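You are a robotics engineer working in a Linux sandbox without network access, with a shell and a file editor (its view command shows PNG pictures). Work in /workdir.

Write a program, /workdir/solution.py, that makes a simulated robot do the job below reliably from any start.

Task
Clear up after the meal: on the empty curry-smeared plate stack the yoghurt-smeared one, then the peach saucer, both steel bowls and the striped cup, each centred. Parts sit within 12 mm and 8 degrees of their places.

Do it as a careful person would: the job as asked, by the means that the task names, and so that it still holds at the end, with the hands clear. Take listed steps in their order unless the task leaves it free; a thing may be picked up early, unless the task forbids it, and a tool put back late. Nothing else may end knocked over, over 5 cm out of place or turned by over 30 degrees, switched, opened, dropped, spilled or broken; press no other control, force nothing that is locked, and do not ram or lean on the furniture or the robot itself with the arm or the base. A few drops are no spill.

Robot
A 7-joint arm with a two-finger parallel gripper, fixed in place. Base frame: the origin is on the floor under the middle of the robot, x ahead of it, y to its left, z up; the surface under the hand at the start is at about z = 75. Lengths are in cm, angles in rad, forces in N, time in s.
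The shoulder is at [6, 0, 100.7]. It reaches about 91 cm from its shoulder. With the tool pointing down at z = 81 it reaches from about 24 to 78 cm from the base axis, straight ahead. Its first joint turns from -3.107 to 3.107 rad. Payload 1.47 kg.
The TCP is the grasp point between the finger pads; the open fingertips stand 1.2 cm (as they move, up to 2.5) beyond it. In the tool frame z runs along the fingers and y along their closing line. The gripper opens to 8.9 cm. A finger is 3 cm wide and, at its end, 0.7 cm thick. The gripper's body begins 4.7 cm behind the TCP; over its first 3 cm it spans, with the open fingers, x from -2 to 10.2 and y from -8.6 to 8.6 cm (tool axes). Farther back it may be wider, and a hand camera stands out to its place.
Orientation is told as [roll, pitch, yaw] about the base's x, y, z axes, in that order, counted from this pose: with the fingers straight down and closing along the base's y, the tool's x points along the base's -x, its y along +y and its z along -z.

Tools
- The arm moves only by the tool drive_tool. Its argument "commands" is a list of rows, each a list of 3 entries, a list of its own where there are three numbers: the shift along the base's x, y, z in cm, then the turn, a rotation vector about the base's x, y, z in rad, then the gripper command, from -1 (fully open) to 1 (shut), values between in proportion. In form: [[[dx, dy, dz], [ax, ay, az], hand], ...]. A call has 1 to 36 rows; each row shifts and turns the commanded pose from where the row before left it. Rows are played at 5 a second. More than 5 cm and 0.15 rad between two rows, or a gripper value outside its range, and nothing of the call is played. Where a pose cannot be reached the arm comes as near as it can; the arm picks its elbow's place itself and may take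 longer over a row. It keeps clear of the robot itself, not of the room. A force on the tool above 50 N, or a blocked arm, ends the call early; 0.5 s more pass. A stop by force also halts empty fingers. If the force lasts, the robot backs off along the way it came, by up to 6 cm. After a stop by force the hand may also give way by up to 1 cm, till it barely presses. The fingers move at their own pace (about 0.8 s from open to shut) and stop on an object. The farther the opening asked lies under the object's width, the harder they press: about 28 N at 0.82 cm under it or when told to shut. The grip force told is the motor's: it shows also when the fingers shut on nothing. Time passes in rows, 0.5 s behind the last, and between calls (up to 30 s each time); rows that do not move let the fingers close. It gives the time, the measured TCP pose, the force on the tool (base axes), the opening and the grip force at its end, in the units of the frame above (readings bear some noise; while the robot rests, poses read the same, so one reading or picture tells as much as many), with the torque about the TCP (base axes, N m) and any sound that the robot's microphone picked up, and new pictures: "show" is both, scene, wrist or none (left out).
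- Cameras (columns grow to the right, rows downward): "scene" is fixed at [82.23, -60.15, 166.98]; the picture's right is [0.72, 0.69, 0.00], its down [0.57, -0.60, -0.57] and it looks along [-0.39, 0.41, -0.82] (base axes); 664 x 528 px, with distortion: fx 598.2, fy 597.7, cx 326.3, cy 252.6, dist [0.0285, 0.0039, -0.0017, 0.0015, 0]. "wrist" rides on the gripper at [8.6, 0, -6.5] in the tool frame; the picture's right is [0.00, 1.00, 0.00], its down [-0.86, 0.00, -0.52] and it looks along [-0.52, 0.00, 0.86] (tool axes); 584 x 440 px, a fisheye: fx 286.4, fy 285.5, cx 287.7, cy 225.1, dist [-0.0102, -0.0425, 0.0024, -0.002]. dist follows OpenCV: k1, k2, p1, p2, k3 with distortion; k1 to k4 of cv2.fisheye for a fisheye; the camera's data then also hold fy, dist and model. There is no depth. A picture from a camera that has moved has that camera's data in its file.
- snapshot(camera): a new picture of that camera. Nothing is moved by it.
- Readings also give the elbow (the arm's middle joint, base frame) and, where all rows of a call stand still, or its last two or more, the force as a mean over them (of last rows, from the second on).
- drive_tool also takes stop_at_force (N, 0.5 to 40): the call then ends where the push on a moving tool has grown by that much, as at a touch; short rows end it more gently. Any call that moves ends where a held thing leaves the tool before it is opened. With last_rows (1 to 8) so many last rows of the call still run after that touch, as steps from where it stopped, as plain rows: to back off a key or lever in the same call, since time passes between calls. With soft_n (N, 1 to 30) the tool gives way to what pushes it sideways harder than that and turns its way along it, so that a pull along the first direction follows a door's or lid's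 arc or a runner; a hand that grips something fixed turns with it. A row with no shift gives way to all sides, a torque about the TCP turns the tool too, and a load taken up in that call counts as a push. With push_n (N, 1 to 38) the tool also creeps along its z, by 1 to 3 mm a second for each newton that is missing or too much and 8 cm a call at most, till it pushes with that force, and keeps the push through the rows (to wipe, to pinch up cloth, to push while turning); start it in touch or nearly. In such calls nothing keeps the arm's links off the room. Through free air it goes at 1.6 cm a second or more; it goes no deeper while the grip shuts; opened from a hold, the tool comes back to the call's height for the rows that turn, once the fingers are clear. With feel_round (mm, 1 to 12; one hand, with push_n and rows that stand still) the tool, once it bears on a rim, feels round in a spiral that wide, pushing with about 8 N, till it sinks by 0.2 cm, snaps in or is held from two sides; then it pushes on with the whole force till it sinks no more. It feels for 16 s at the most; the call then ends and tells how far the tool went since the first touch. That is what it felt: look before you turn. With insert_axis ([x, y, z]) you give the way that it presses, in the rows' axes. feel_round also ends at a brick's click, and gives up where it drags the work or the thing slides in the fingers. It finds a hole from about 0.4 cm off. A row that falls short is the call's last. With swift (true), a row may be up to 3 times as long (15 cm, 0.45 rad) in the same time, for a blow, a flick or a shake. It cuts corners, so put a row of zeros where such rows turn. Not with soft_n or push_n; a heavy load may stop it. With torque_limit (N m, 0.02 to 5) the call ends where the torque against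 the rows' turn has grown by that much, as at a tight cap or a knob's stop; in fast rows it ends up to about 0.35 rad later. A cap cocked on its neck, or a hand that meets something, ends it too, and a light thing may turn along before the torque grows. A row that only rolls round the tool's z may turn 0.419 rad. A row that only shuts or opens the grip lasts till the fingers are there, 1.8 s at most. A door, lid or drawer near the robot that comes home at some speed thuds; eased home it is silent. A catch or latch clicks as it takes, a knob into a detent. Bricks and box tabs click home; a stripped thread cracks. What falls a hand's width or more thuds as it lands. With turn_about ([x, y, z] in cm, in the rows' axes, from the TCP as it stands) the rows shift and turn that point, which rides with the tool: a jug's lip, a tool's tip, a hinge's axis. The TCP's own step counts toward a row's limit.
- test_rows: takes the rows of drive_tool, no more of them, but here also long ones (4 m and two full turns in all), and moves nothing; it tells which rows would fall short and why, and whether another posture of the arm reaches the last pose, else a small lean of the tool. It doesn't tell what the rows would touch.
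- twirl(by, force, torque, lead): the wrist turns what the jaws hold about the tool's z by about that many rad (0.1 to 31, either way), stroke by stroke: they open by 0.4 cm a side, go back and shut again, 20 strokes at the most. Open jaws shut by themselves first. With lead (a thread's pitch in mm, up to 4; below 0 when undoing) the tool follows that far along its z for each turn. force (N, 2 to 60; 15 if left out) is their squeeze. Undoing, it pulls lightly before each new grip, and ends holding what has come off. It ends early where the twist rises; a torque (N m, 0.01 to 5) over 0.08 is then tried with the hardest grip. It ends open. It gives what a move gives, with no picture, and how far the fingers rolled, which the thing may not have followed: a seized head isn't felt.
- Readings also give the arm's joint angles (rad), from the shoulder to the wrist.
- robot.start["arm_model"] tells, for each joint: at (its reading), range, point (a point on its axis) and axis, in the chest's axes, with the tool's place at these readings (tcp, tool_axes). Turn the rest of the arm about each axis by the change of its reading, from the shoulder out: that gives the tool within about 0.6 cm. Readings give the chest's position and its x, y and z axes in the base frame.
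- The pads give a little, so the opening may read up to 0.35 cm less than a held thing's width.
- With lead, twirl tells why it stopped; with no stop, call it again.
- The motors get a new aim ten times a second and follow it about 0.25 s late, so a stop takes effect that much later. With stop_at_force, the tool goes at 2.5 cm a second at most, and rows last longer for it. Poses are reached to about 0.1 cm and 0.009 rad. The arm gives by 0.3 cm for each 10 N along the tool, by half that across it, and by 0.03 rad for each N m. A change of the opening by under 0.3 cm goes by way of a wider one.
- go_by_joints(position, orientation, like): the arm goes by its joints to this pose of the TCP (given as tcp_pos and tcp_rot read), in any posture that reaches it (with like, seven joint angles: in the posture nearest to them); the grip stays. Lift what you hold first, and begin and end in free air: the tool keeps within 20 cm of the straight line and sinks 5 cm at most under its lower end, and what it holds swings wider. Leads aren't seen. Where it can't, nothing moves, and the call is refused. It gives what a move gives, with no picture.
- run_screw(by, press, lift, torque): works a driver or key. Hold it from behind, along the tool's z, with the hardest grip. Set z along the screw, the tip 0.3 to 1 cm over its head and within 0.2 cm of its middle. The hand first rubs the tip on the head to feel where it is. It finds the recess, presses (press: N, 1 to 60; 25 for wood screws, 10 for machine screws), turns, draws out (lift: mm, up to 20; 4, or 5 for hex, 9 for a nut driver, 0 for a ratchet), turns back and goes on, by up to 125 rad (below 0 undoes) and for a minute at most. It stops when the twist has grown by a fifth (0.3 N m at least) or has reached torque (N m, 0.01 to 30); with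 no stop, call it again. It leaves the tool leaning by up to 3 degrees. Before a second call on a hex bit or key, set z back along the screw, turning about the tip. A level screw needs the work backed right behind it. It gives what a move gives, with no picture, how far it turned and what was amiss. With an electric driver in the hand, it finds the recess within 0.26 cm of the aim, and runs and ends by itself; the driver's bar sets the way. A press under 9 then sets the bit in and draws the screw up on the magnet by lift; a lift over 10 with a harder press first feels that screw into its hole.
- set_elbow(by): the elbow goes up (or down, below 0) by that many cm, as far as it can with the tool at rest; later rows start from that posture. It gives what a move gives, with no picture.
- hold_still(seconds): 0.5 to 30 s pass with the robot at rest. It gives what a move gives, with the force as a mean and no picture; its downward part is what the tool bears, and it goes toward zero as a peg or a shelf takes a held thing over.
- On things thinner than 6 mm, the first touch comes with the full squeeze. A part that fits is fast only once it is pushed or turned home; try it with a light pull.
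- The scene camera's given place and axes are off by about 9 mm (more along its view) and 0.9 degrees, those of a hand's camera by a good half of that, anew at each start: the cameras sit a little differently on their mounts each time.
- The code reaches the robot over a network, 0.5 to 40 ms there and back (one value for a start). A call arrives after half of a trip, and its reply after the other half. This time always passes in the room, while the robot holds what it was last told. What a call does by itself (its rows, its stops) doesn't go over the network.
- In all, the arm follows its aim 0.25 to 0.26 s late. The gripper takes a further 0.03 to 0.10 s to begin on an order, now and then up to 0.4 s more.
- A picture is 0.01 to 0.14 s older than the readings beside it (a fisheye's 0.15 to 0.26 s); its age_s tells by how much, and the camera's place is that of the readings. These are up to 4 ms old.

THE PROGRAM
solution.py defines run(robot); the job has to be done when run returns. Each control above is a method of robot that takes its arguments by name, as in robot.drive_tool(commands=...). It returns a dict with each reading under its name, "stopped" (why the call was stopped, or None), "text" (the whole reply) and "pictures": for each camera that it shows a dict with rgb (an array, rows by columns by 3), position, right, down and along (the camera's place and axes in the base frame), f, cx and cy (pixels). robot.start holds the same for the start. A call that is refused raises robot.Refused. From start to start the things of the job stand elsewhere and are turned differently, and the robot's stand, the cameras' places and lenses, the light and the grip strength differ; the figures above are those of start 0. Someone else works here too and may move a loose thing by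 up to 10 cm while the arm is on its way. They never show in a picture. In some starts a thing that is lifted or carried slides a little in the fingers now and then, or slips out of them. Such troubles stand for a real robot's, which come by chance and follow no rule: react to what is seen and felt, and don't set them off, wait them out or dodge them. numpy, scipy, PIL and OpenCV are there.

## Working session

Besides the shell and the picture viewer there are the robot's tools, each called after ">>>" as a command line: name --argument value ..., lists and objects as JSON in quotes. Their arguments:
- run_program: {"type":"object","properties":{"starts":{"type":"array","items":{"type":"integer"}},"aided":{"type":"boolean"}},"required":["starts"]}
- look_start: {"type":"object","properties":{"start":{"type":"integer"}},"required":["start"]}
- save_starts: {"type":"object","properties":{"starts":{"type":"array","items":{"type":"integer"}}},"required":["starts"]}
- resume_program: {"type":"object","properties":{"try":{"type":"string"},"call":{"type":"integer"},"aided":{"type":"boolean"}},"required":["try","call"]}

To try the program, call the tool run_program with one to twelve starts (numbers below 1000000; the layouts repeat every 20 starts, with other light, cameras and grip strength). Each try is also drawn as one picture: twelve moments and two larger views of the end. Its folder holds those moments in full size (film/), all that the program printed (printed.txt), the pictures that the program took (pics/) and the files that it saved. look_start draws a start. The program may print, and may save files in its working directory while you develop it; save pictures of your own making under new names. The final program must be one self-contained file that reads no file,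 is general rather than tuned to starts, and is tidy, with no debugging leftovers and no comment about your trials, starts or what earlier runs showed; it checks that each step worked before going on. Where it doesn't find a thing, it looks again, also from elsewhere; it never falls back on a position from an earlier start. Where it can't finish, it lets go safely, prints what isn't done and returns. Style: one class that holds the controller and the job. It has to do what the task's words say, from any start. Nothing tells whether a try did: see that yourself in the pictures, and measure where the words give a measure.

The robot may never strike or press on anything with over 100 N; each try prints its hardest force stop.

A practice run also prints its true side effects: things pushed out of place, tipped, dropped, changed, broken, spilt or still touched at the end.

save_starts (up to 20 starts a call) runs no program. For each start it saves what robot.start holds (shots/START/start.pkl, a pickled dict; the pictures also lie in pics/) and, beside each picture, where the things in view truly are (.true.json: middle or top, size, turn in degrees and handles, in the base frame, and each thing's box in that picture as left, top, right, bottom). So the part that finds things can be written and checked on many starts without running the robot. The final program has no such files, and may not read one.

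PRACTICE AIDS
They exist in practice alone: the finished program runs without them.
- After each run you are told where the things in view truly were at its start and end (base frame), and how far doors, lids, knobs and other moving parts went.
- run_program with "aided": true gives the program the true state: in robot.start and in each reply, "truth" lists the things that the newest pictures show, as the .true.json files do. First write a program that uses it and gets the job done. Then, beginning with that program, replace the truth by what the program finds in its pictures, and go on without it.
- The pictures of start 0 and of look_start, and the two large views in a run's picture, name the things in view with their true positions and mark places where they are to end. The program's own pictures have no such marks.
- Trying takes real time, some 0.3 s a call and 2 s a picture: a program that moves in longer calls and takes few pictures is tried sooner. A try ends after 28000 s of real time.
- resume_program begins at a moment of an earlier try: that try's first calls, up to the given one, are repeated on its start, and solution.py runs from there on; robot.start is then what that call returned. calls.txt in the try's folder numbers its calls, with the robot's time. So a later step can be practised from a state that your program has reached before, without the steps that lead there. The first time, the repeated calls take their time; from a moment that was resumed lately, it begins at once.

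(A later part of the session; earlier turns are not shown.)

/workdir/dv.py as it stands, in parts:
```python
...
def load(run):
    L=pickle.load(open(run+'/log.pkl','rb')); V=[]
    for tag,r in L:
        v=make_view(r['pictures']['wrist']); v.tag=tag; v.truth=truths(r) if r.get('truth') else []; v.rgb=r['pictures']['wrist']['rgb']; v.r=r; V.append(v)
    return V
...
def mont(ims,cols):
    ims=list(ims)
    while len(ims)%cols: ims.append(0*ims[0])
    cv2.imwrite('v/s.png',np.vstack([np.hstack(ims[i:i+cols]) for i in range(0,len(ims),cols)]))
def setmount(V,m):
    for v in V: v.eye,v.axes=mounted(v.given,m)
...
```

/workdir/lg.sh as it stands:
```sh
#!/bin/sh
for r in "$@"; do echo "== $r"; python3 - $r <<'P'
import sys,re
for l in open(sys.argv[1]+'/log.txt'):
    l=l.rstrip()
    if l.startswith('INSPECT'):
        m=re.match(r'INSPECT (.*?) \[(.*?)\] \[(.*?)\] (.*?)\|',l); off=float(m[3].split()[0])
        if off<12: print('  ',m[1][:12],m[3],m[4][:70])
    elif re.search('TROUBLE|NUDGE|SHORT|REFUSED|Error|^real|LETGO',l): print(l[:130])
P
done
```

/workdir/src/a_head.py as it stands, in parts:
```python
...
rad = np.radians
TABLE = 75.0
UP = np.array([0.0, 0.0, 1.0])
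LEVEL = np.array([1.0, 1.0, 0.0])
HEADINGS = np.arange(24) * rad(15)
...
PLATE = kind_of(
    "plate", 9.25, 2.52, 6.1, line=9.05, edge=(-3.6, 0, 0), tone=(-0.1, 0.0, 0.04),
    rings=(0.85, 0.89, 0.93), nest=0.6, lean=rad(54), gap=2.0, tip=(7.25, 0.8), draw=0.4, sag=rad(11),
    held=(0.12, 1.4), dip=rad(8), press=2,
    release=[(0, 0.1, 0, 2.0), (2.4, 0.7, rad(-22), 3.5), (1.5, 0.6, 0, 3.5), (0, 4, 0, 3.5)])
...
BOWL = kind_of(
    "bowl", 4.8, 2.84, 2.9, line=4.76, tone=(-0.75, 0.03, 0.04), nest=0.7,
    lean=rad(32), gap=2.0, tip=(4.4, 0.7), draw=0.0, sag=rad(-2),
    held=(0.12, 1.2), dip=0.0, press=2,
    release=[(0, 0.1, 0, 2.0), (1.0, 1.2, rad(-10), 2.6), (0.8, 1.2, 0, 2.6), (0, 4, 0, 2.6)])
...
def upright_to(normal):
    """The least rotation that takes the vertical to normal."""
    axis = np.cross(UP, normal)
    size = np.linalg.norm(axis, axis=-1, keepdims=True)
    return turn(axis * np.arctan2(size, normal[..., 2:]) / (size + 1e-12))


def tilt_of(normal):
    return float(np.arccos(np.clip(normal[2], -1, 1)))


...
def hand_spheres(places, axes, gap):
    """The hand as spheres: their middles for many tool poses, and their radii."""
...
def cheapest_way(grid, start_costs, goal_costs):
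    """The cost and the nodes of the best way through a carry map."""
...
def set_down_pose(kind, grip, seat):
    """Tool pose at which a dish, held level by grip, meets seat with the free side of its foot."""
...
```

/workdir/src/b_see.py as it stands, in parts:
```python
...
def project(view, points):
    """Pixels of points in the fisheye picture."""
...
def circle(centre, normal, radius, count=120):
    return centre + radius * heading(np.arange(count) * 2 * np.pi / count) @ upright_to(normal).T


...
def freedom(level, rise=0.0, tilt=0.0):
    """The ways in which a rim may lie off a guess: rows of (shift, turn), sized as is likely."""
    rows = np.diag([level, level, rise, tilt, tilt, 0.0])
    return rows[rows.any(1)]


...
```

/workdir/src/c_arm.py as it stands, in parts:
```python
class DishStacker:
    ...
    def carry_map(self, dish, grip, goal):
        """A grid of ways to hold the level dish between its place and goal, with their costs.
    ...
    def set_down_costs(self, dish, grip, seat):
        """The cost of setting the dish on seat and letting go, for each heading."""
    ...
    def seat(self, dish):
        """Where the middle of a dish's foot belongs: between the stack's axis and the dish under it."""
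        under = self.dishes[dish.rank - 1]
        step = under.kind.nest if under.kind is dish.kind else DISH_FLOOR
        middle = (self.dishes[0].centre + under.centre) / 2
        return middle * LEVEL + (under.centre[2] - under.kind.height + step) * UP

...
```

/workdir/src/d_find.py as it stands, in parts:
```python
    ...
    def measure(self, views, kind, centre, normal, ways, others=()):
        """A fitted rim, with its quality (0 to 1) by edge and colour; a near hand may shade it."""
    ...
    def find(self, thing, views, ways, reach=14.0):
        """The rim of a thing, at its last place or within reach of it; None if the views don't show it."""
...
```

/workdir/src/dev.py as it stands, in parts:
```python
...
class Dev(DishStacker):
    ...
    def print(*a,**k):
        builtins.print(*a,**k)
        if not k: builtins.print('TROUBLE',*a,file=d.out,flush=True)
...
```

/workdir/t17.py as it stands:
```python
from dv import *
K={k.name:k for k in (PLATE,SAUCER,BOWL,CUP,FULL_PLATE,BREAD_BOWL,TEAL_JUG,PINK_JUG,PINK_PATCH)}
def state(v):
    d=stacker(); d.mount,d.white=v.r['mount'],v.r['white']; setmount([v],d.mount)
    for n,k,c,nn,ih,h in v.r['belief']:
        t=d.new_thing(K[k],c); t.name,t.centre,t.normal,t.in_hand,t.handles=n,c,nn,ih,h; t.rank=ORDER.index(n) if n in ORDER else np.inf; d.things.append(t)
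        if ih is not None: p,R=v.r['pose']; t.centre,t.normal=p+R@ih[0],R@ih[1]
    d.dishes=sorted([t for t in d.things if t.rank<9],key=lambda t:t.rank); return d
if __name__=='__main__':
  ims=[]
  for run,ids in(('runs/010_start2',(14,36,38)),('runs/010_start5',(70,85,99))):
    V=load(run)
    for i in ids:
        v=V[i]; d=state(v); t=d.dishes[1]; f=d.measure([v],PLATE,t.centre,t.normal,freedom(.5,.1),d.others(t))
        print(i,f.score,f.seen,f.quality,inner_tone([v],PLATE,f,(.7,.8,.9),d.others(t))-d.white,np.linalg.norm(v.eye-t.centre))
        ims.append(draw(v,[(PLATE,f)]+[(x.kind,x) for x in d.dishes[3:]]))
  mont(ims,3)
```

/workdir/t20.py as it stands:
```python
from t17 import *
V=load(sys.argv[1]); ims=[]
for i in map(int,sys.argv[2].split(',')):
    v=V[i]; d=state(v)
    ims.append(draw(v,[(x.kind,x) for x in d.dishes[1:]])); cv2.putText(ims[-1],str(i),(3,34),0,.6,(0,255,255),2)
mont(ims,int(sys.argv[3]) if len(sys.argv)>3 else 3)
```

>>> run_program --starts '[55,58,45,47,51,42]' --aided true

```text
start 55: the program ran to its end; ended at 432 s after 264 calls; force stops 0; side effects: none; picture: runs/014_start55/film.png
truly, at the start (base frame, cm): curry plate middle [48.0, -0.9, 76.4], turned -95.0 degrees; yoghurt plate middle [34.8, -14.2, 76.4], turned -60.0 degrees; peach saucer middle [67.8, -2.5, 76.1], turned -129.0 degrees; steel bowl middle [3.0, -44.1, 76.5], turned -132.0 degrees; steel bowl middle [37.2, -47.5, 76.5], turned -132.0 degrees; striped cup middle [22.2, -25.1, 78.4], turned -132.0 degrees; jug lid middle [55.2, -20.1, 97.0], turned -17.0 degrees; water jug middle [52.7, -19.4, 85.9], turned -17.0 degrees; jug lid middle [48.2, -36.8, 99.7], turned -43.0 degrees; water jug middle [46.5, -35.3, 86.9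], turned -43.0 degrees; holder cap middle [54.5, 11.4, 76.4], turned -94.0 degrees; toothpick holder middle [57.8, 11.4, 76.4], turned -91.0 degrees; pizza box inner wall middle [71.1, 11.0, 75.1], turned to -0.0 degrees (shut 90.0, open 0.0); chicken scrap middle [77.7, -18.5, 76.5], turned -162.0 degrees; chicken scrap middle [77.3, -21.9, 76.7], turned -115.0 degrees; chicken bone middle [78.2, -20.1, 76.6], turned 173.0 degrees
truly, at the end (base frame, cm): curry plate middle [55.5, 4.9, 76.4], turned -88.0 degrees; yoghurt plate middle [55.5, 4.9, 76.9], turned -66.0 degrees; peach saucer middle [55.5, 5.0, 77.1], turned -65.0 degrees; steel bowl middle [55.9, 4.9, 78.8], turned -133.0 degrees; steel bowl middle [55.9, 4.9, 78.0], turned 32.0 degrees; striped cup middle [55.1, 3.9, 81.1], turned -118.0 degrees; jug lid middle [55.2, -20.1, 97.0], turned -17.0 degrees; water jug middle [52.7, -19.4, 85.9], turned -17.0 degrees; toothpick holder middle [59.0, 15.2, 76.4], turned 73.0 degrees; holder cap middle [55.8, 16.1, 76.4], turned 73.0 degrees; pizza box inner wall middle [71.1, 11.0, 75.1], turned to -0.0 degrees (shut 90.0, open 0.0); pizza box wall top middle [73.2, 13.1, 75.1], turned to -0.0 degrees (shut 90.0, open 0.0); pizza box front wall middle [75.3, 15.2, 75.1], turned to -0.0 degrees (shut 90.0, open 0.0); pizza box left front ear middle [67.0, 23.6, 75.1], turned to -0.0 degrees (shut 90.0, open 0.0); chicken scrap middle [77.7, -18.5, 76.5], turned -162.0 degrees; jug lid middle [48.2, -36.8, 99.7], turned -43.0 degrees
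truly, parts that move: pizza box inner wall turns from 90 (shut) to 0 (open) degrees: -0 at the start, -0 to -0 on the way, -0 at the end; pizza box left front ear turns from 90 (shut) to 0 (open) degrees: -0 at the start, -0 to -0 on the way, -0 at the end; pizza box wall top turns from 90 (shut) to 0 (open) degrees: -0 at the start, -0 to -0 on the way, -0 at the end; pizza box front wall turns from 90 (shut) to 0 (open) degrees: -0 at the start, -0 to -0 on the way, -0 at the end; pizza box right front ear turns from 90 (shut) to 0 (open) degrees: -0 at the start, -0 to -0 on the way, -0 at the end; pizza box left side turns from 90 (shut) to 0 (open) degrees: 0 at the start, 0 to 0 on the way, 0 at the end; pizza box right side turns from 90 (shut) to 0 (open) degrees: 0 at the start, 0 to 0 on the way, 0 at the end
yoghurt plate: the stack isn't to be seen
All dishes are stacked on the curry plate.

start 58: the program ran to its end; ended at 372 s after 215 calls; force stops 0; side effects: none; picture: runs/014_start58/film.png
truly, at the start (base frame, cm): curry plate middle [29.6, 38.3, 76.4], turned -50.0 degrees; yoghurt plate middle [29.6, 19.5, 76.4], turned -15.0 degrees; peach saucer middle [41.7, 51.0, 76.1], turned -98.0 degrees; steel bowl middle [29.2, -22.5, 76.5], turned -88.0 degrees; steel bowl middle [58.2, -4.6, 76.5], turned -88.0 degrees; striped cup middle [27.4, 2.3, 78.4], turned -84.0 degrees; jug lid middle [48.2, 29.8, 97.0], turned 28.0 degrees; jug lid middle [55.1, 13.0, 99.7], turned 2.0 degrees; water jug middle [46.0, 28.6, 85.9], turned 28.0 degrees; water jug middle [52.9, 12.9, 86.9], turned 2.0 degrees; paper scrap middle [32.5, -4.7, 75.1], its own corners [[32.8, -1.4, 75.0], [29.2, -5.5, 75.0], [32.3, -8.1, 75.0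], [35.8, -3.9, 75.0]], 100% lying open; potato piece middle [72.7, 25.3, 77.7], turned -128.0 degrees
truly, at the end (base frame, cm): curry plate middle [29.8, 38.2, 76.4], turned -51.0 degrees; yoghurt plate middle [29.8, 38.2, 77.1], turned -12.0 degrees; peach saucer middle [29.6, 38.6, 77.2], turned -113.0 degrees; steel bowl middle [29.7, 38.5, 78.8], turned -25.0 degrees; steel bowl middle [29.7, 38.5, 78.2], turned 155.0 degrees; striped cup middle [30.9, 37.3, 81.1], turned -39.0 degrees; jug lid middle [48.2, 29.8, 97.0], turned 28.0 degrees; water jug middle [46.0, 28.6, 85.9], turned 28.0 degrees; holder cap middle [25.5, 51.6, 76.4], turned -49.0 degrees; toothpick holder middle [27.9, 53.9, 76.4], turned -46.0 degrees; jug lid middle [55.1, 13.0, 99.7], turned 2.0 degrees; water jug middle [52.9, 12.9, 86.9], turned 2.0 degrees; pizza box inner wall middle [37.5, 63.1, 75.1], turned to -0.0 degrees (shut 90.0, open 0.0); pizza box wall top middle [37.5, 66.0, 75.1], turned to -0.0 degrees (shut 90.0, open 0.0); chicken scrap middle [63.0, 46.8, 76.5], turned -117.0 degrees; pizza box left front ear middle [25.7, 69.1, 75.1], turned to -0.0 degrees (shut 90.0, open 0.0)
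truly, parts that move: pizza box inner wall turns from 90 (shut) to 0 (open) degrees: -0 at the start, -0 to -0 on the way, -0 at the end; pizza box wall top turns from 90 (shut) to 0 (open) degrees: -0 at the start, -0 to -0 on the way, -0 at the end; pizza box left front ear turns from 90 (shut) to 0 (open) degrees: -0 at the start, -0 to -0 on the way, -0 at the end; pizza box front wall turns from 90 (shut) to 0 (open) degrees: -0 at the start, -0 to -0 on the way, -0 at the end; pizza box right front ear turns from 90 (shut) to 0 (open) degrees: -0 at the start, -0 to -0 on the way, -0 at the end
All dishes are stacked on the curry plate.

start 45: the program ran to its end; ended at 331 s after 195 calls; force stops 0; side effects: none; picture: runs/014_start45/film.png
truly, at the start (base frame, cm): curry plate middle [65.7, 2.6, 76.4], turned -95.0 degrees; yoghurt plate middle [52.4, -10.6, 76.4], turned -60.0 degrees; peach saucer middle [86.4, 0.4, 76.1], turned -139.0 degrees; steel bowl middle [21.7, -37.8, 76.5], turned -135.0 degrees; steel bowl middle [57.9, -48.3, 76.5], turned -132.0 degrees; striped cup middle [39.6, -21.8, 78.4], turned -125.0 degrees; jug lid middle [72.8, -16.6, 97.0], turned -17.0 degrees; jug lid middle [65.8, -33.3, 99.7], turned -43.0 degrees; water jug middle [70.4, -15.8, 85.9], turned -17.0 degrees; water jug middle [64.2, -31.8, 86.9], turned -43.0 degrees; paper scrap middle [37.3, -29.9, 75.1], its own corners [[39.9, -27.7, 75.0], [34.4, -28.1, 75.0], [34.8, -32.1, 75.0], [40.3, -31.7, 75.0]], 100% lying open
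truly, at the end (base frame, cm): curry plate middle [65.8, 2.6, 76.4], turned -95.0 degrees; yoghurt plate middle [65.8, 2.5, 77.1], turned -59.0 degrees; peach saucer middle [65.4, 2.4, 77.3], turned -138.0 degrees; steel bowl middle [65.7, 2.3, 78.8], turned -108.0 degrees; steel bowl middle [65.7, 2.3, 78.2], turned 94.0 degrees; striped cup middle [65.7, 1.2, 81.1], turned -93.0 degrees; jug lid middle [72.8, -16.6, 97.0], turned -17.0 degrees; water jug middle [70.4, -15.8, 85.9], turned -17.0 degrees; holder cap middle [72.1, 15.0, 76.4], turned -94.0 degrees; toothpick holder middle [75.5, 14.9, 76.4], turned -91.0 degrees; jug lid middle [65.8, -33.3, 99.7], turned -43.0 degrees; water jug middle [64.2, -31.8, 86.9], turned -43.0 degrees; pizza box inner wall middle [88.8, 14.6, 75.1], turned to -0.0 degrees (shut 90.0, open 0.0); pizza box wall top middle [90.9, 16.6, 75.1], turned to -0.0 degrees (shut 90.0, open 0.0); chicken scrap middle [95.3, -15.0, 76.5], turned -162.0 degrees; pizza box front wall middle [93.0, 18.8, 75.1], turned to -0.0 degrees (shut 90.0, open 0.0)
truly, parts that move: pizza box inner wall turns from 90 (shut) to 0 (open) degrees: -0 at the start, -0 to -0 on the way, -0 at the end; pizza box left front ear turns from 90 (shut) to 0 (open) degrees: -0 at the start, -0 to -0 on the way, -0 at the end; pizza box wall top turns from 90 (shut) to 0 (open) degrees: -0 at the start, -0 to -0 on the way, -0 at the end; pizza box front wall turns from 90 (shut) to 0 (open) degrees: -0 at the start, -0 to -0 on the way, -0 at the end; pizza box right front ear turns from 90 (shut) to 0 (open) degrees: -0 at the start, -0 to -0 on the way, -0 at the end; pizza box left side turns from 90 (shut) to 0 (open) degrees: 0 at the start, 0 to 0 on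 the way, 0 at the end
All dishes are stacked on the curry plate.

start 47: the program ran to its end; ended at 358 s after 204 calls; force stops 0; side effects: none; picture: runs/014_start47/film.png
truly, at the start (base frame, cm): curry plate middle [29.6, 38.3, 76.4], turned -50.0 degrees; yoghurt plate middle [29.6, 19.5, 76.4], turned -15.0 degrees; peach saucer middle [44.0, 50.6, 76.1], turned -93.0 degrees; steel bowl middle [29.1, -24.4, 76.5], turned -97.0 degrees; steel bowl middle [54.6, -2.8, 76.5], turned -88.0 degrees; striped cup middle [28.4, 2.5, 78.4], turned -84.0 degrees; holder cap middle [25.5, 51.6, 76.4], turned -49.0 degrees; toothpick holder middle [27.9, 53.9, 76.4], turned -46.0 degrees; jug lid middle [48.2, 29.8, 97.0], turned 28.0 degrees; pizza box left front ear middle [25.7, 69.1, 75.1], turned to -0.0 degrees (shut 90.0, open 0.0); pizza box inner wall middle [37.5, 63.1, 75.1], turned to -0.0 degrees (shut 90.0, open 0.0); water jug middle [46.0, 28.6, 85.9], turned 28.0 degrees; pizza box wall top middle [37.5, 66.0, 75.1], turned to -0.0 degrees (shut 90.0, open 0.0); pizza box front wall middle [37.5, 69.0, 75.1], turned to -0.0 degrees (shut 90.0, open 0.0); pizza box left side middle [25.7, 81.3, 75.1], turned to 0.0 degrees (shut 90.0, open 0.0)
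truly, at the end (base frame, cm): curry plate middle [29.7, 38.2, 76.4], turned -50.0 degrees; yoghurt plate middle [29.8, 38.1, 77.1], turned -11.0 degrees; peach saucer middle [29.6, 38.4, 77.2], turned -106.0 degrees; steel bowl middle [30.1, 38.0, 79.0], turned -36.0 degrees; steel bowl middle [30.1, 38.0, 78.2], turned 44.0 degrees; striped cup middle [31.1, 37.4, 81.3], turned -35.0 degrees; jug lid middle [48.2, 29.8, 97.0], turned 28.0 degrees; water jug middle [46.0, 28.6, 85.9], turned 28.0 degrees; holder cap middle [25.5, 51.6, 76.4], turned -49.0 degrees; toothpick holder middle [27.9, 53.9, 76.4], turned -46.0 degrees; jug lid middle [55.1, 13.0, 99.7], turned 2.0 degrees; water jug middle [52.9, 12.9, 86.9], turned 2.0 degrees; pizza box inner wall middle [37.5, 63.1, 75.1], turned to -0.0 degrees (shut 90.0, open 0.0); pizza box wall top middle [37.5, 66.0, 75.1], turned to -0.0 degrees (shut 90.0, open 0.0); pizza box left front ear middle [25.7, 69.1, 75.1], turned to -0.0 degrees (shut 90.0, open 0.0); pizza box front wall middle [37.5, 69.0, 75.1], turned to -0.0 degrees (shut 90.0, open 0.0)
truly, parts that move: pizza box left front ear turns from 90 (shut) to 0 (open) degrees: -0 at the start, -0 to -0 on the way, -0 at the end; pizza box inner wall turns from 90 (shut) to 0 (open) degrees: -0 at the start, -0 to -0 on the way, -0 at the end; pizza box wall top turns from 90 (shut) to 0 (open) degrees: -0 at the start, -0 to -0 on the way, -0 at the end; pizza box front wall turns from 90 (shut) to 0 (open) degrees: -0 at the start, -0 to -0 on the way, -0 at the end; pizza box left side turns from 90 (shut) to 0 (open) degrees: 0 at the start, 0 to 0 on the way, 0 at the end; pizza box right front ear turns from 90 (shut) to 0 (open) degrees: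 -0 at the start, -0 to -0 on the way, -0 at the end
All dishes are stacked on the curry plate.

start 51: the program ran to its end; ended at 369 s after 214 calls; force stops 0; side effects: none; picture: runs/014_start51/film.png
truly, at the start (base frame, cm): curry plate middle [58.6, 2.6, 76.4], turned -95.0 degrees; yoghurt plate middle [45.4, -10.6, 76.4], turned -60.0 degrees; peach saucer middle [79.6, 0.5, 76.1], turned -126.0 degrees; steel bowl middle [14.6, -39.9, 76.5], turned -134.0 degrees; steel bowl middle [49.6, -48.7, 76.5], turned -135.0 degrees; striped cup middle [32.5, -21.8, 78.4], turned -125.0 degrees; holder cap middle [65.1, 15.0, 76.4], turned -94.0 degrees; toothpick holder middle [68.4, 14.9, 76.4], turned -91.0 degrees; pizza box left front ear middle [77.6, 27.2, 75.1], turned to -0.0 degrees (shut 90.0, open 0.0); jug lid middle [65.8, -16.6, 97.0], turned -17.0 degrees; water jug middle [63.4, -15.8, 85.9], turned -17.0 degrees; pizza box inner wall middle [81.7, 14.6, 75.1], turned to -0.0 degrees (shut 90.0, open 0.0); pizza box wall top middle [83.8, 16.6, 75.1], turned to -0.0 degrees (shut 90.0, open 0.0)
truly, at the end (base frame, cm): curry plate middle [58.7, 2.5, 76.4], turned -95.0 degrees; yoghurt plate middle [58.7, 2.5, 77.1], turned -59.0 degrees; peach saucer middle [58.6, 2.7, 77.2], turned -127.0 degrees; steel bowl middle [58.2, 2.2, 78.8], turned -106.0 degrees; steel bowl middle [58.2, 2.2, 78.2], turned 74.0 degrees; striped cup middle [58.1, 1.2, 81.1], turned -95.0 degrees; jug lid middle [65.8, -16.6, 97.0], turned -17.0 degrees; water jug middle [63.4, -15.8, 85.9], turned -17.0 degrees; holder cap middle [65.1, 15.0, 76.4], turned -94.0 degrees; toothpick holder middle [68.4, 14.9, 76.4], turned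 -91.0 degrees; jug lid middle [58.8, -33.3, 99.7], turned -43.0 degrees; water jug middle [57.1, -31.8, 86.9], turned -43.0 degrees; pizza box inner wall middle [81.7, 14.6, 75.1], turned to -0.0 degrees (shut 90.0, open 0.0); pizza box wall top middle [83.8, 16.6, 75.1], turned to -0.0 degrees (shut 90.0, open 0.0); chicken scrap middle [88.3, -15.0, 76.5], turned -162.0 degrees; pizza box left front ear middle [77.6, 27.2, 75.1], turned to -0.0 degrees (shut 90.0, open 0.0)
truly, parts that move: pizza box left front ear turns from 90 (shut) to 0 (open) degrees: -0 at the start, -0 to -0 on the way, -0 at the end; pizza box inner wall turns from 90 (shut) to 0 (open) degrees: -0 at the start, -0 to -0 on the way, -0 at the end; pizza box wall top turns from 90 (shut) to 0 (open) degrees: -0 at the start, -0 to -0 on the way, -0 at the end; pizza box front wall turns from 90 (shut) to 0 (open) degrees: -0 at the start, -0 to -0 on the way, -0 at the end; pizza box right front ear turns from 90 (shut) to 0 (open) degrees: -0 at the start, -0 to -0 on the way, -0 at the end; pizza box left side turns from 90 (shut) to 0 (open) degrees: 0 at the start, 0 to 0 on the way, 0 at the end
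peach saucer: the peach saucer has been moved
All dishes are stacked on the curry plate.

start 42: the program ran to its end; ended at 433 s after 249 calls; force stops 0; side effects: none; picture: runs/014_start42/film.png
truly, at the start (base frame, cm): curry plate middle [29.6, 38.3, 76.4], turned -50.0 degrees; yoghurt plate middle [29.6, 19.5, 76.4], turned -15.0 degrees; peach saucer middle [42.8, 50.8, 76.1], turned -91.0 degrees; steel bowl middle [28.8, -24.9, 76.5], turned -78.0 degrees; steel bowl middle [63.1, -3.8, 76.5], turned -106.0 degrees; striped cup middle [26.6, 2.7, 78.4], turned -85.0 degrees; jug lid middle [55.1, 13.0, 99.7], turned 2.0 degrees; water jug middle [52.9, 12.9, 86.9], turned 2.0 degrees; jug lid middle [48.2, 29.8, 97.0], turned 28.0 degrees; water jug middle [46.0, 28.6, 85.9], turned 28.0 degrees; paper scrap middle [32.5, -4.7, 75.1], its own corners [[32.8, -1.4, 75.0], [29.2, -5.5, 75.0], [32.3, -8.1, 75.0], [35.8, -3.9, 75.0]], 100% lying open; newspaper sheet middle [40.3, -11.1, 75.1], its own corners [[40.1, 1.8, 75.1], [27.6, -8.8, 75.2], [40.5, -24.0, 75.0], [53.0, -13.4, 75.3]], 100% lying open; plastic wrapper middle [38.6, -25.0, 75.2], its own corners [[35.5, -18.1, 75.5], [35.7, -32.0, 75.2], [41.7, -31.9, 75.0], [41.4, -18.0, 75.2]], 100% lying open; bread cloth middle [50.9, -25.6, 76.1], its own corners [[52.6, -18.7, 75.2], [43.7, -19.8, 75.6], [53.5, -33.1, 70.5], [56.4, -18.9, 75.8]], 31% lying open; bread bowl middle [67.0, -21.5, 77.3], turned -90.0 degrees
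truly, at the end (base frame, cm): curry plate middle [29.8, 38.2, 76.4], turned -50.0 degrees; yoghurt plate middle [29.8, 38.1, 77.1], turned -11.0 degrees; peach saucer middle [29.5, 38.5, 77.2], turned -105.0 degrees; steel bowl middle [30.3, 38.1, 78.8], turned -19.0 degrees; steel bowl middle [30.3, 38.1, 78.2], turned 161.0 degrees; striped cup middle [31.2, 37.3, 81.1], turned -39.0 degrees; jug lid middle [48.2, 29.8, 97.0], turned 28.0 degrees; water jug middle [46.0, 28.6, 85.9], turned 28.0 degrees; holder cap middle [25.5, 51.6, 76.4], turned -49.0 degrees; toothpick holder middle [27.9, 53.9, 76.4], turned -46.0 degrees; jug lid middle [55.1, 13.0, 99.7], turned 2.0 degrees; water jug middle [52.9, 12.9, 86.9], turned 2.0 degrees; pizza box inner wall middle [37.5, 63.1, 75.1], turned to -0.0 degrees (shut 90.0, open 0.0); pizza box wall top middle [37.5, 66.0, 75.1], turned to -0.0 degrees (shut 90.0, open 0.0); pizza box left front ear middle [25.7, 69.1, 75.1], turned to -0.0 degrees (shut 90.0, open 0.0); pizza box front wall middle [37.5, 69.0, 75.1], turned to -0.0 degrees (shut 90.0, open 0.0)
truly, parts that move: pizza box inner wall turns from 90 (shut) to 0 (open) degrees: -0 at the start, -0 to -0 on the way, -0 at the end; pizza box wall top turns from 90 (shut) to 0 (open) degrees: -0 at the start, -0 to -0 on the way, -0 at the end; pizza box left front ear turns from 90 (shut) to 0 (open) degrees: -0 at the start, -0 to -0 on the way, -0 at the end; pizza box front wall turns from 90 (shut) to 0 (open) degrees: -0 at the start, -0 to -0 on the way, -0 at the end; pizza box left side turns from 90 (shut) to 0 (open) degrees: 0 at the start, 0 to 0 on the way, 0 at the end; pizza box right front ear turns from 90 (shut) to 0 (open) degrees: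 -0 at the start, -0 to -0 on the way, -0 at the end; pizza box right side turns from 90 (shut) to 0 (open) degrees: 0 at the start, 0 to 0 on the way, 0 at the end
first steel bowl: the first steel bowl has been moved
All dishes are stacked on the curry plate.
```

```bash
cd /workdir; sh lg.sh runs/014_start{55,58,42,47} 2>/dev/null || bash -c 'sh lg.sh runs/014_start55 runs/014_start58 runs/014_start42 runs/014_start47'; python3 - <<'E'
import pickle
L=pickle.load(open('runs/014_start55/log.pkl','rb')); last={}
for i,(t,r) in enumerate(L):
    for x in r.get('truth') or []:
        if x['name'] in('curry plate','toothpick holder','holder cap','peach saucer'):
            c=x['centre']
            if x['name'] not in last or max(abs(a-b) for a,b in zip(c,last[x['name']]))>0.35: print(i,t,x['name'],c,x['yaw'],x['tilt']); last[x['name']]=c
E
```

```text
== runs/014_start55
TROUBLE yoghurt plate: the stack isn't to be seen
   yoghurt plat 11.2  23.64 err [ 0.03 -0.06 -0.06] tilt 23.6/23 
  LETGO [ 0.3  -0.33  1.06]
   yoghurt plat 0.09 1.62 err [ 0.01 -0.02  0.07] tilt 1.6/2 
  LETGO [ 0.23 -0.13  0.6 ]
   peach saucer 0.25 0.22 err [ 0.04 -0.06  0.02] tilt 0.2/0 
  LETGO [ 0.04 -0.    0.15]
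   first steel  0.46 1.5  err [ 0.19 -0.07  0.1 ] tilt 1.5/0 
  LETGO [ 0.16 -0.05  1.17]
   second steel 0.49 4.64 err [ 0.13 -0.13  0.19] tilt 4.6/6 
NUDGE second steel bowl [-0.01  0.12]
   second steel 0.55 2.03 err [-0.02 -0.02  0.21] tilt 2.0/3 
  LETGO [ 0.04 -0.07 -0.22]
   striped cup 0.56 1.53 err [-0.1  -0.19 -0.1 ] tilt 1.5/1 handle [-113.99]/-118.0 
TROUBLE All dishes are stacked on the curry plate.
real 732.2181491851807 MB 442
== runs/014_start58
  LETGO [ 0.24 -0.3   1.61]
   yoghurt plat 0.29 0.93 err [0.14 0.16 0.17] tilt 0.9/1 
NUDGE peach saucer [ 4.76 -2.75]
  LETGO [ 0.13 -0.1   0.55]
   peach saucer 0.21 0.79 err [-0.02  0.1   0.18] tilt 0.8/1 
  LETGO [0.02 0.16 0.34]
   first steel  0.25 0.19 err [0.09 0.02 0.09] tilt 0.2/1 
  LETGO [0.03 0.08 1.03]
   second steel 0.74 1.83 err [ 0.11 -0.05  0.2 ] tilt 1.8/1 
NUDGE second steel bowl [-0.45  0.53]
   second steel 0.35 3.45 err [ 0.14 -0.01  0.05] tilt 3.5/1 
  LETGO [-0.05  0.05 -0.15]
   striped cup 0.45 2.62 err [ 0.1  -0.07 -0.1 ] tilt 2.6/1 handle [-36.46]/-39.0 
TROUBLE All dishes are stacked on the curry plate.
real 627.1125907897949 MB 346
== runs/014_start42
  LETGO [ 0.31 -0.18  1.55]
   yoghurt plat 0.17 2.44 err [0.14 0.1  0.05] tilt 2.4/1 
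NUDGE peach saucer [2.6 1.5]
  LETGO [ 0.16 -0.15  0.55]
   peach saucer 0.41 1.34 err [ 0.12 -0.05  0.19] tilt 1.3/2 
TROUBLE first steel bowl: the first steel bowl has been moved
  LETGO [ 0.02 -0.06  0.05]
   first steel  0.34 1.15 err [ 0.19 -0.    0.16] tilt 1.1/2 
  LETGO [-0.02  0.02  1.23]
   second steel 0.74 4.06 err [ 0.15 -0.08  0.04] tilt 4.1/1 
NUDGE second steel bowl [-0.24  0.71]
   second steel 0.71 5.17 err [0.15 0.03 0.17] tilt 5.2/1 
NUDGE second steel bowl [-0.57 -0.16]
   second steel  0.81 11.66 err [0.25 0.05 0.6 ] tilt 11.7/1 
NUDGE second steel bowl [-0.37 -0.2 ]
   second steel 0.6  0.85 err [ 0.04 -0.02  0.04] tilt 0.8/1 
  LETGO [ 0.03  0.13 -0.18]
   striped cup 0.31 2.11 err [ 0.09 -0.15  0.02] tilt 2.1/2 handle [-39.26]/-39.0 
TROUBLE All dishes are stacked on the curry plate.
real 702.9732694625854 MB 353
== runs/014_start47
  LETGO [ 0.33 -0.27  1.41]
   yoghurt plat 0.16 1.31 err [0.28 0.05 0.05] tilt 1.3/1 
NUDGE peach saucer [2.6 1.5]
  LETGO [ 0.2  -0.16  0.41]
   peach saucer 0.21 0.18 err [ 0.17 -0.02  0.08] tilt 0.2/1 
  LETGO [ 0.01 -0.05  0.15]
   first steel  0.24 0.58 err [ 0.13  0.04 -0.04] tilt 0.6/1 
  LETGO [ 0.07 -0.04  0.49]
   second steel 0.56 1.51 err [ 0.16 -0.06 -0.15] tilt 1.5/1 
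  LETGO [ 0.04  0.05 -0.11]
   striped cup 0.21 1.72 err [ 0.06 -0.13 -0.18] tilt 1.7/1 handle [-36.12]/-35.0 
TROUBLE All dishes are stacked on the curry plate.
real 608.4065928459167 MB 345
0 survey curry plate [48.0, -0.9, 76.4] -95.0 0
0 survey peach saucer [67.8, -2.5, 76.1] -129.0 0
4 survey holder cap [54.5, 11.4, 76.4] -94.0 90
4 survey toothpick holder [57.8, 11.4, 76.4] -91.0 90
15 hand yoghurt plate curry plate [55.2, 4.5, 77.1] -86.0 8
15 hand yoghurt plate holder cap [55.3, 14.5, 76.4] 80.0 90
15 hand yoghurt plate toothpick holder [58.7, 13.9, 76.4] 80.0 90
17 hand yoghurt plate curry plate [55.3, 4.7, 76.5] -86.0 2
48 hand peach saucer curry plate [55.2, 4.9, 77.3] -89.0 11
48 hand peach saucer peach saucer [67.9, -3.0, 78.9] -128.0 1
49 hand peach saucer curry plate [55.6, 4.9, 76.4] -88.0 0
49 hand peach saucer peach saucer [55.6, 4.6, 81.4] -67.0 1
49 hand peach saucer holder cap [55.7, 15.7, 76.5] 74.0 90
49 hand peach saucer toothpick holder [58.9, 14.7, 76.5] 74.0 90
50 hand peach saucer peach saucer [55.8, 4.8, 80.7] -67.0 6
51 look peach saucer peach saucer [55.4, 5.0, 77.1] -66.0 0
51 look peach saucer holder cap [55.8, 16.1, 76.4] 73.0 90
51 look peach saucer toothpick holder [59.0, 15.2, 76.4] 73.0 90
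```

```bash
cd /workdir; sed -n 28,105p runs/014_start55/log.txt | cut -c1-170
```

```text
THING part of the toothpick holder [55.32 10.89 77.9 ] 
   . go_by t 38.4 dt 3.0 [35.31 -3.84 89.37] 0.46 [-0.6, -0.2, 0.3] q [ 0.33 -0.31  0.03  2.68 -0.74  1.19  1.69] dq 0.03  
   . go_by t 39.7 dt 1.3 [ 32.18 -10.57  90.39] 0.46 [0.1, -0.3, -0.2] q [-0.11 -0.28  0.03  2.53 -0.39  1.29  1.98] dq 0.01  
   . go_by t 40.9 dt 1.2 [ 30.69 -15.39  92.84] 0.46 [0.1, -0.2, -0.6] q [-0.53 -0.25  0.    2.39 -0.04  1.38  2.29] dq 0.01  
   . go_by t 42.1 dt 1.2 [ 30.41 -22.36  97.82] 0.46 [0.5, 0.4, 0.1] q [-0.96 -0.21 -0.01  2.23  0.31  1.48  2.58] dq 0.01  
  find 10 yoghurt plate q0.75 s0.75 seen0.91 d [0.02 0.12 0.  ]
INSPECT yoghurt plate [ 34.98 -14.09  77.52] [18.6  0. ] err [ 0.18  0.11 -0.02] tilt 0.0/0 | base err [ 0.15 -0.06 -0.02] tilt 0.0/0
  GRIP 105 1 cost 17 
   . drive t 44.8 dt 2.7 [ 30.41 -22.33  97.81] 2.03 [0.5, -0.5, -0.2] q [-0.95 -0.21 -0.01  2.23  0.31  1.48  2.58]   
   . go_by t 46.8 dt 2.0 [ 32.93 -16.78 105.53] 2.03 [0.9, 0.6, 0.2] q [-0.6  -0.23 -0.01  2.    0.06  1.75  1.49] dq 0.01  
   . go_by t 48.7 dt 1.9 [ 33.41 -11.89 114.42] 2.03 [0.4, 0.3, 0.0] q [-0.27 -0.23  0.02  1.76 -0.19  2.02  0.39] dq 0.02  
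   . go_by t 50.8 dt 2.1 [ 34.96  -8.68 100.46] 2.03 [0.2, -0.2, -0.8] q [ 0.16 -0.29  0.01  2.32 -0.56  1.63 -0.9 ] dq 0.01  
   . go_by t 53.0 dt 2.2 [32.   -2.96 87.18] 2.03 [0.1, 0.2, -0.8] q [ 0.55 -0.35  0.04  2.87 -0.94  1.23 -2.2 ] dq 0.04  
  find 11 yoghurt plate q0.93 s0.94 seen0.92 d [-0.13 -0.03  0.03]
  HOVER True err [ 0.06  0.08 -0.02] tilt 0.0/0
   . drive t 56.5 dt 3.5 [31.85 -2.98 80.12] 2.03 [0.7, 0.6, 0.0] q [ 0.51 -0.05  0.03  2.86 -1.09  1.07 -1.94]   
  find 12 yoghurt plate q0.96 s0.96 seen0.88 d [ 0.09 -0.07  0.04]
  HOVER True err [ 0.06  0.08 -0.02] tilt 0.0/0
   . drive t 58.7 dt 2.2 [32.52 -5.73 78.  ] 2.03 [-0.5, 0.0, 0.6] q [ 0.44  0.04 -0.03  2.86 -1.26  1.   -1.86]   
  find 13 yoghurt plate q0.96 s0.97 seen0.86 d [ 0.11 -0.24  0.01]
  HOVER True err [ 0.06  0.08 -0.02] tilt 0.0/0
   . drive t 60.5 dt 1.8 [32.52 -5.77 78.09] 0.93 [-0.2, 0.2, 2.3] q [ 0.45  0.05 -0.03  2.85 -1.26  1.01 -1.85]   
   . drive t 62.8 dt 2.3 [32.53 -5.61 80.31] 0.73 [-0.3, -0.3, -3.3] q [ 0.52  0.11  0.04  2.81 -1.19  1.21 -1.79]   
  HAND 14 [-0.02  0.02  0.03] 0.4 err [0.01 0.01 0.27] tilt 0.4/1
   . drive t 69.7 dt 6.9 [45.88  7.58 82.15] 0.35 [0.6, -0.4, -0.9] q [ 0.62  0.44  0.07  2.19 -1.02  1.4  -2.03]   
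  HAND 15 [1.09 1.45 1.  ] 10.0 err [0.25 0.81 0.43] tilt 10.0/9
  find 15 curry plate NONE
TROUBLE yoghurt plate: the stack isn't to be seen
   . drive t 71.1 dt 1.4 [45.93  7.61 83.21] 0.35 [0.0, 0.4, -1.8] q [ 0.61  0.41  0.07  2.2  -1.01  1.41 -2.05]   
  HAND 17 [1.13 1.75 1.14] 12.2 err [0.15 0.79 0.4 ] tilt 12.7/12
   . drive t 72.8 dt 1.7 [45.92  7.67 84.07] 0.35 [0.3, 0.4, -2.3] q [ 0.62  0.39  0.07  2.2  -1.01  1.42 -2.07]   
  HAND 18 [1.08 1.78 1.17] 12.7 err [0.21 0.76 0.36] tilt 13.0/12
   . drive t 75.0 dt 2.2 [45.92  7.65 82.83] 0.35 [0.3, -0.3, 0.0] q [ 0.62  0.43  0.07  2.19 -1.02  1.41 -2.04]  stopped in row 5: the force on the tool changed by as mu
   . drive t 76.5 dt 1.5 [45.92  7.66 82.83] 2.03 [-0.7, 0.8, -0.8] q [ 0.62  0.43  0.07  2.19 -1.02  1.41 -2.04]   
   . drive t 78.0 dt 1.5 [45.25  9.81 83.92] 2.03 [0.3, -0.2, 0.6] q [ 0.65  0.42  0.1   2.16 -0.98  1.46 -2.05]   
   . drive t 81.6 dt 3.6 [45.27  9.78 90.91] 2.03 [-0.7, 0.6, 0.1] q [ 0.64  0.26  0.11  2.17 -0.95  1.55 -2.18]   
   . go_by t 83.1 dt 1.5 [48.49  7.99 94.94] 2.03 [0.0, 0.4, 0.3] q [ 0.36  0.13  0.01  1.94 -0.34  1.41 -2.62] dq 0.01  
   . go_by t 86.8 dt 3.7 [53.2  -0.97 96.15] 2.03 [0.1, 0.0, -0.4] q [ 0.01  0.07 -0.04  1.97  0.01  1.18 -0.02] dq 0.04  
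  find 20 curry plate q0.77 s0.77 seen0.57 d [7.27 5.67 0.16]
   . go_by t 88.8 dt 2.0 [50.15  1.5  93.06] 2.03 [1.1, 0.8, 0.0] q [ 0.12  0.07  0.01  2.05 -0.21  1.19  0.75] dq 0.01  
   . go_by t 93.1 dt 4.3 [48.13  2.59 93.06] 2.03 [-0.3, -0.4, -0.3] q [ 0.08  0.    0.08  2.13 -0.22  1.18 -2.35] dq 0.08  
  find 22 yoghurt plate NONE
   . go_by t 94.4 dt 1.3 [46.31  5.86 99.48] 2.03 [-0.3, -0.5, 0.3] q [ 0.12 -0.09  0.12  2.04 -0.18  1.37 -2.32] dq 0.13  
   . go_by t 97.8 dt 3.4 [53.24 -1.4  99.86] 2.03 [0.1, -0.1, -0.3] q [-0.03  0.04  0.    1.88 -0.    1.28 -0.02] dq 0.00  
  find 24 yoghurt plate NONE
  find 24 yoghurt plate NONE
   . go_by t 101.5 dt 3.7 [ 39.37  25.79 115.04] 2.03 [0.6, -0.4, -0.2] q [ 0.17 -0.06  0.18  1.64  0.52  1.77 -1.93] dq 0.19  
   . go_by t 103.2 dt 1.7 [ 46.76  10.89 114.95] 2.03 [0.3, 0.6, 0.2] q [-0.02 -0.07 -0.02  1.66  0.5   1.75 -1.92] dq 0.03  
   . go_by t 105.2 dt 2.0 [ 47.8   -5.92 115.  ] 2.03 [0.4, 0.7, -0.6] q [-0.2  -0.07 -0.23  1.65  0.5   1.75 -1.91] dq 0.24  
   . go_by t 106.3 dt 1.1 [ 45.76 -14.08 115.01] 2.03 [1.0, -0.6, 0.3] q [-0.3  -0.07 -0.33  1.66  0.49  1.75 -1.9 ] dq 0.23  
   . go_by t 108.3 dt 2.0 [ 42.19 -21.78 114.95] 2.03 [0.3, -1.0, 0.1] q [-0.75 -0.06 -0.09  1.65  0.5   1.75 -1.92] dq 0.09  
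   . go_by t 109.7 dt 1.4 [ 30.73 -34.15 115.  ] 2.03 [0.3, -0.2, 0.4] q [-1.19 -0.07 -0.05  1.65  0.51  1.75 -1.92] dq 0.05  
   . go_by t 110.9 dt 1.2 [ 15.53 -41.07 114.97] 2.03 [0.0, 0.2, 0.1] q [-1.57 -0.06 -0.07  1.65  0.5   1.76 -1.92] dq 0.07  
   . go_by t 112.8 dt 1.9 [ -1.09 -41.58 114.99] 2.03 [0.1, -0.6, 0.2] q [-1.95 -0.07 -0.09  1.65  0.5   1.75 -1.92] dq 0.09  
   . go_by t 114.0 dt 1.2 [-16.81 -35.48 114.98] 2.03 [0.0, -0.1, -0.7] q [-2.34 -0.07 -0.1   1.65  0.5   1.75 -1.92] dq 0.10  
  find 32 yoghurt plate q0.77 s0.77 seen0.80 d [-1.2  -0.42  1.58]
   . go_by t 116.5 dt 2.5 [  2.14 -41.26 117.4 ] 2.03 [0.4, 0.1, 0.2] q [-2.02 -0.05  0.1   1.53  0.41  1.84 -1.85] dq 0.18  
   . go_by t 117.9 dt 1.4 [ 21.16 -37.67 120.  ] 2.03 [0.2, 0.0, 0.2] q [-1.7  -0.05  0.31  1.42  0.31  1.91 -1.78] dq 0.36  
   . go_by t 119.6 dt 1.7 [ 35.87 -26.12 122.7 ] 2.03 [-0.2, 0.5, -0.6] q [-0.91 -0.03  0.06  1.31  0.19  1.98 -1.7 ] dq 0.06  
   . go_by t 120.9 dt 1.3 [ 47.4  -16.27 108.62] 2.03 [0.3, 0.3, 0.2] q [-0.68  0.05  0.26  1.61  0.08  1.66 -1.63] dq 0.26  
   . go_by t 122.4 dt 1.5 [49.95 -0.62 94.  ] 2.03 [-1.0, 0.1, 0.3] q [-0.03  0.13  0.02  1.93 -0.01  1.34 -1.58] dq 0.02  
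   . go_by t 126.1 dt 3.7 [46.17 -1.3  94.78] 2.03 [0.0, -0.3, -0.2] q [-0.04 -0.19  0.05  2.3  -0.09  1.05  0.33] dq 0.05  
   . go_by t 128.9 dt 2.8 [42.03 -0.86 94.02] 2.03 [-0.8, -0.4, -0.3] q [ 0.02 -0.51  0.02  2.67 -0.18  0.76  2.25] dq 0.02  
  find 34 yoghurt plate q0.80 s0.81 seen0.91 d [-0.16 -0.11  0.18]
INSPECT yoghurt plate [45.87 -1.94 79.28] [11.2  23.64] err [ 0.03 -0.06 -0.06] tilt 23.6/23 | base err [ 0.12  0.01 -0.22] tilt 0.0/2
  GRIP 120 -1 cost 4 
   . drive t 131.2 dt 2.3 [42.04 -0.85 94.06] 2.03 [-0.2, 0.7, -0.3] q [ 0.02 -0.51  0.02  2.67 -0.18  0.77  2.25]   
   . go_by t 132.5 dt 1.3 [38.6   2.72 89.42] 2.03 [0.1, -0.2, 0.1] q [ 0.33 -0.43  0.04  2.74 -0.69  0.89  1.75] dq 0.03  
   . go_by t 133.8 dt 1.3 [39.15  7.32 89.26] 2.03 [0.6, -0.1, 0.3] q [ 0.7  -0.34  0.02  2.81 -1.23  1.02  1.28] dq 0.02  
  find 35 yoghurt plate q0.89 s0.90 seen0.88 d [0.08 0.   0.03]
  HOVER True err [ 0.11 -0.06 -0.06] tilt 23.6/23
   . drive t 137.4 dt 3.6 [39.38  7.35 82.25] 2.03 [0.2, -0.2, -0.2] q [ 0.67 -0.06  0.02  2.78 -1.41  0.95  1.57]   
  find 36 yoghurt plate q0.97 s0.97 seen0.86 d [ 0. -0.  0.]
  HOVER True err [ 0.11 -0.06 -0.06] tilt 23.6/23
   . drive t 139.3 dt 1.9 [41.43  5.42 80.28] 2.03 [-0.1, 0.0, -0.1] q [ 0.61  0.04 -0.03  2.75 -1.56  0.9   1.65]   
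  find 37 yoghurt plate q0.92 s0.93 seen0.79 d [-0.06 -0.12  0.02]
  HOVER True err [ 0.11 -0.06 -0.06] tilt 23.6/23
   . drive t 140.9 dt 1.6 [41.41  5.26 80.41] 0.96 [-2.0, -1.6, 3.5] q [ 0.61  0.05 -0.03  2.74 -1.54  0.92  1.64]   
```

```bash
cd /workdir; grep -n -B1 "INSPECT second" runs/014_start42/log.txt | cut -c1-150; cat > t24.py <<'E'
from t17 import *
V=load('runs/014_start55'); v=V[17]; d=state(v); dish=d.dishes[1]
d.outline=ConvexHull([t.centre[:2] for t in state(V[9]).things]).equations
dish.origin=state(V[13]).dishes[1].centre*LEVEL+TABLE*UP
place,axes=v.r['pose']; level=upright_to(dish.normal).T; grip=level@(place-dish.centre),level@axes
print(np.degrees(np.arccos(-grip[1][2,2])),grip[0])
g=d.carry_map(dish,grip,dish.origin); print(d.set_down_costs(dish,grip,dish.origin)); print(g.cost[g.starts]); print(d.set_down_costs(dish,grip,d.seat(dish)))
pl,ax=set_down_pose(PLATE,grip,dish.origin); h,r=hand_spheres(pl[None]+.5*UP,ax[None],2.0); print((h[0,:,2]-r))
E
python3 t24.py; python3 t20.py runs/014_start55 14,15,17 3
```

```text
178-  find 50 second steel bowl q0.92 s0.93 seen1.00 d [ 0.11 -0.19  0.1 ]
179:INSPECT second steel bowl [ 28.83 -25.08  77.84] [63.36  0.  ] err [ 0.03 -0.18  0.  ] tilt 0.0/0 | base err [0.17 0.04 0.05] tilt 2.4/2
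--
212-  find 59 yoghurt plate q0.71 s0.72 seen0.97 d [-0.09 -0.02 -0.11]
213:INSPECT second steel bowl [30.17 37.42 80.27] [0.74 4.06] err [ 0.15 -0.08  0.04] tilt 4.1/1 | base err [0.08 0.02 0.05] tilt 2.4/2
--
225-  find 61 yoghurt plate q0.62 s0.63 seen0.94 d [-0.04  0.03  0.02]
226:INSPECT second steel bowl [30.46 38.32 80.4 ] [0.71 5.17] err [0.15 0.03 0.17] tilt 5.2/1 | base err [0.14 0.05 0.05] tilt 2.4/2
--
238-  find 63 yoghurt plate q0.66 s0.67 seen0.97 d [ 0.05  0.01 -0.04]
239:INSPECT second steel bowl [30.31 38.38 80.81] [ 0.81 11.66] err [0.25 0.05 0.6 ] tilt 11.7/1 | base err [0.19 0.06 0.05] tilt 2.4/2
--
251-  find 65 yoghurt plate q0.71 s0.72 seen0.97 d [-0.1  -0.05  0.03]
252:INSPECT second steel bowl [30.33 38.09 80.18] [0.6  0.85] err [ 0.04 -0.02  0.04] tilt 0.8/1 | base err [0.09 0.01 0.05] tilt 2.4/2
74.73053684517367 [-1.33  9.16  0.01]
[  28.31     inf     inf     inf     inf     inf     inf     inf     inf     inf 4101.12     inf     inf     inf     inf     inf     inf     inf     inf     inf     inf     inf     inf   87.2 ]
[ 6.58  6.58  6.58  9.61   inf   inf   inf 10.77   inf   inf   inf   inf   inf   inf   inf   inf   inf   inf   inf   inf   inf  7.76  7.76  6.58]
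[    0.       0.       0.      44.        inf      inf      inf  1181.01      inf      inf      inf      inf      inf      inf      inf      inf      inf      inf      inf      inf  6533.33 11772.64
  1426.49    12.04]
[77.4  77.58 76.37 77.51 78.54 79.6  81.07 84.89 85.47 81.84 79.97 81.53 81.84 83.41 85.18 79.99 82.13]
```

View /workdir/v/s.png

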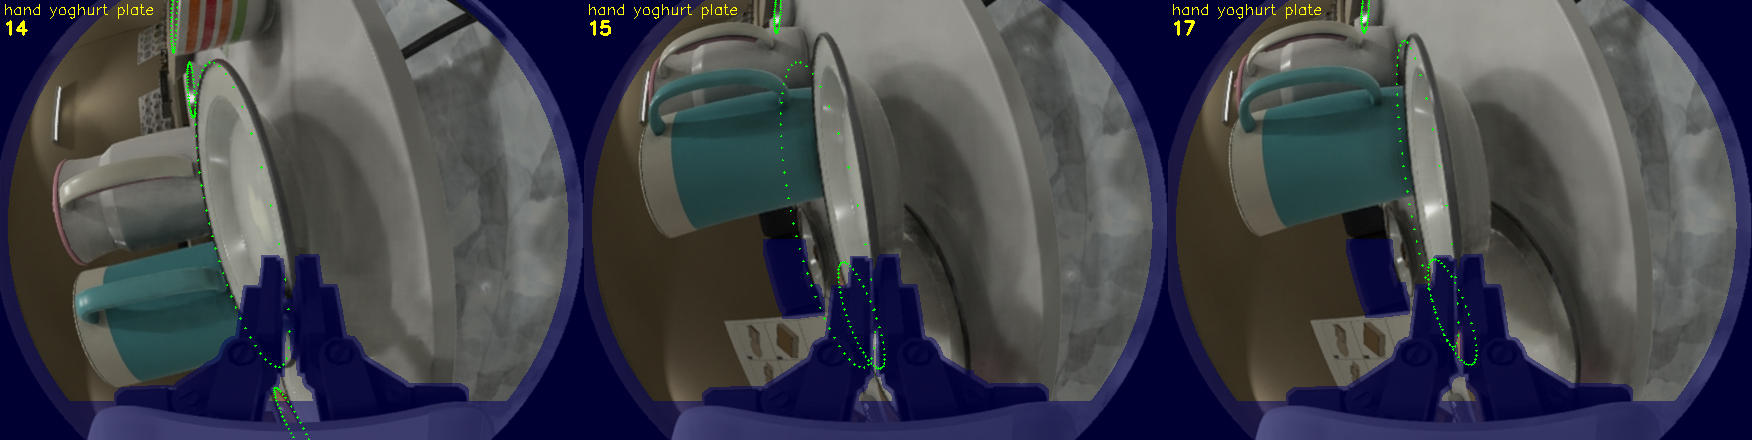

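```bash
cd /workdir; cat >> t24.py <<'E'
print('goal nodes',g.cost[g.goals][[0,23]],g.room[g.goals][[0,23]],cheapest_way(g,np.where(HEADINGS==0,0,np.inf),d.set_down_costs(dish,grip,dish.origin))[0])
E
python3 t24.py | tail -1; cat > t25.py <<'E'
from t17 import *
V=load('runs/014_start42'); ims=[]
for a in (60,62):
    d=state(V[a+1]); vs=V[a:a+2]; setmount(vs,d.mount); b=d.dishes[4]
    r=d.find(b,vs,freedom(.6,.5,rad(4))); T=sorted([t for t in vs[0].truth if t.kind is BOWL],key=lambda t:-t.centre[2])
    tr=d.measure(vs,BOWL,T[0].centre,UP,freedom(.2,.1,rad(1)))
    print(r.score,np.degrees(tilt_of(r.normal)),r.centre-T[0].centre,'truth start',tr.score,np.degrees(tilt_of(tr.normal)),tr.centre-T[0].centre)
    for v in vs:
        c=project(v,r.centre).astype(int); x0,y0=c-75; im=cv2.resize(v.rgb[y0:y0+150,x0:x0+150,::-1],None,fx=3,fy=3,interpolation=cv2.INTER_CUBIC); raw=im.copy()
        for f,col in((r,(0,0,255)),(tr,(0,255,0))):
            for p in project(v,circle(f.centre,f.normal,BOWL.line,40)): cv2.circle(im,tuple(((p-[x0,y0])*3+1).astype(int).tolist()),1,col,-1)
        ims.append(np.vstack([raw,im]))
mont(ims,4)
E
python3 t25.py
```

```text
goal nodes [inf inf] [-1.01 -1.01] inf
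0.6539879 5.172955842394893 [0.06 0.12 0.16] truth start 0.6082729 1.3531513029491518 [ 0.1   0.09 -0.08]
0.67596793 11.656892503300476 [0.01 0.18 0.57] truth start 0.6403243 1.0759213994637113 [ 0.11 -0.06  0.  ]
```

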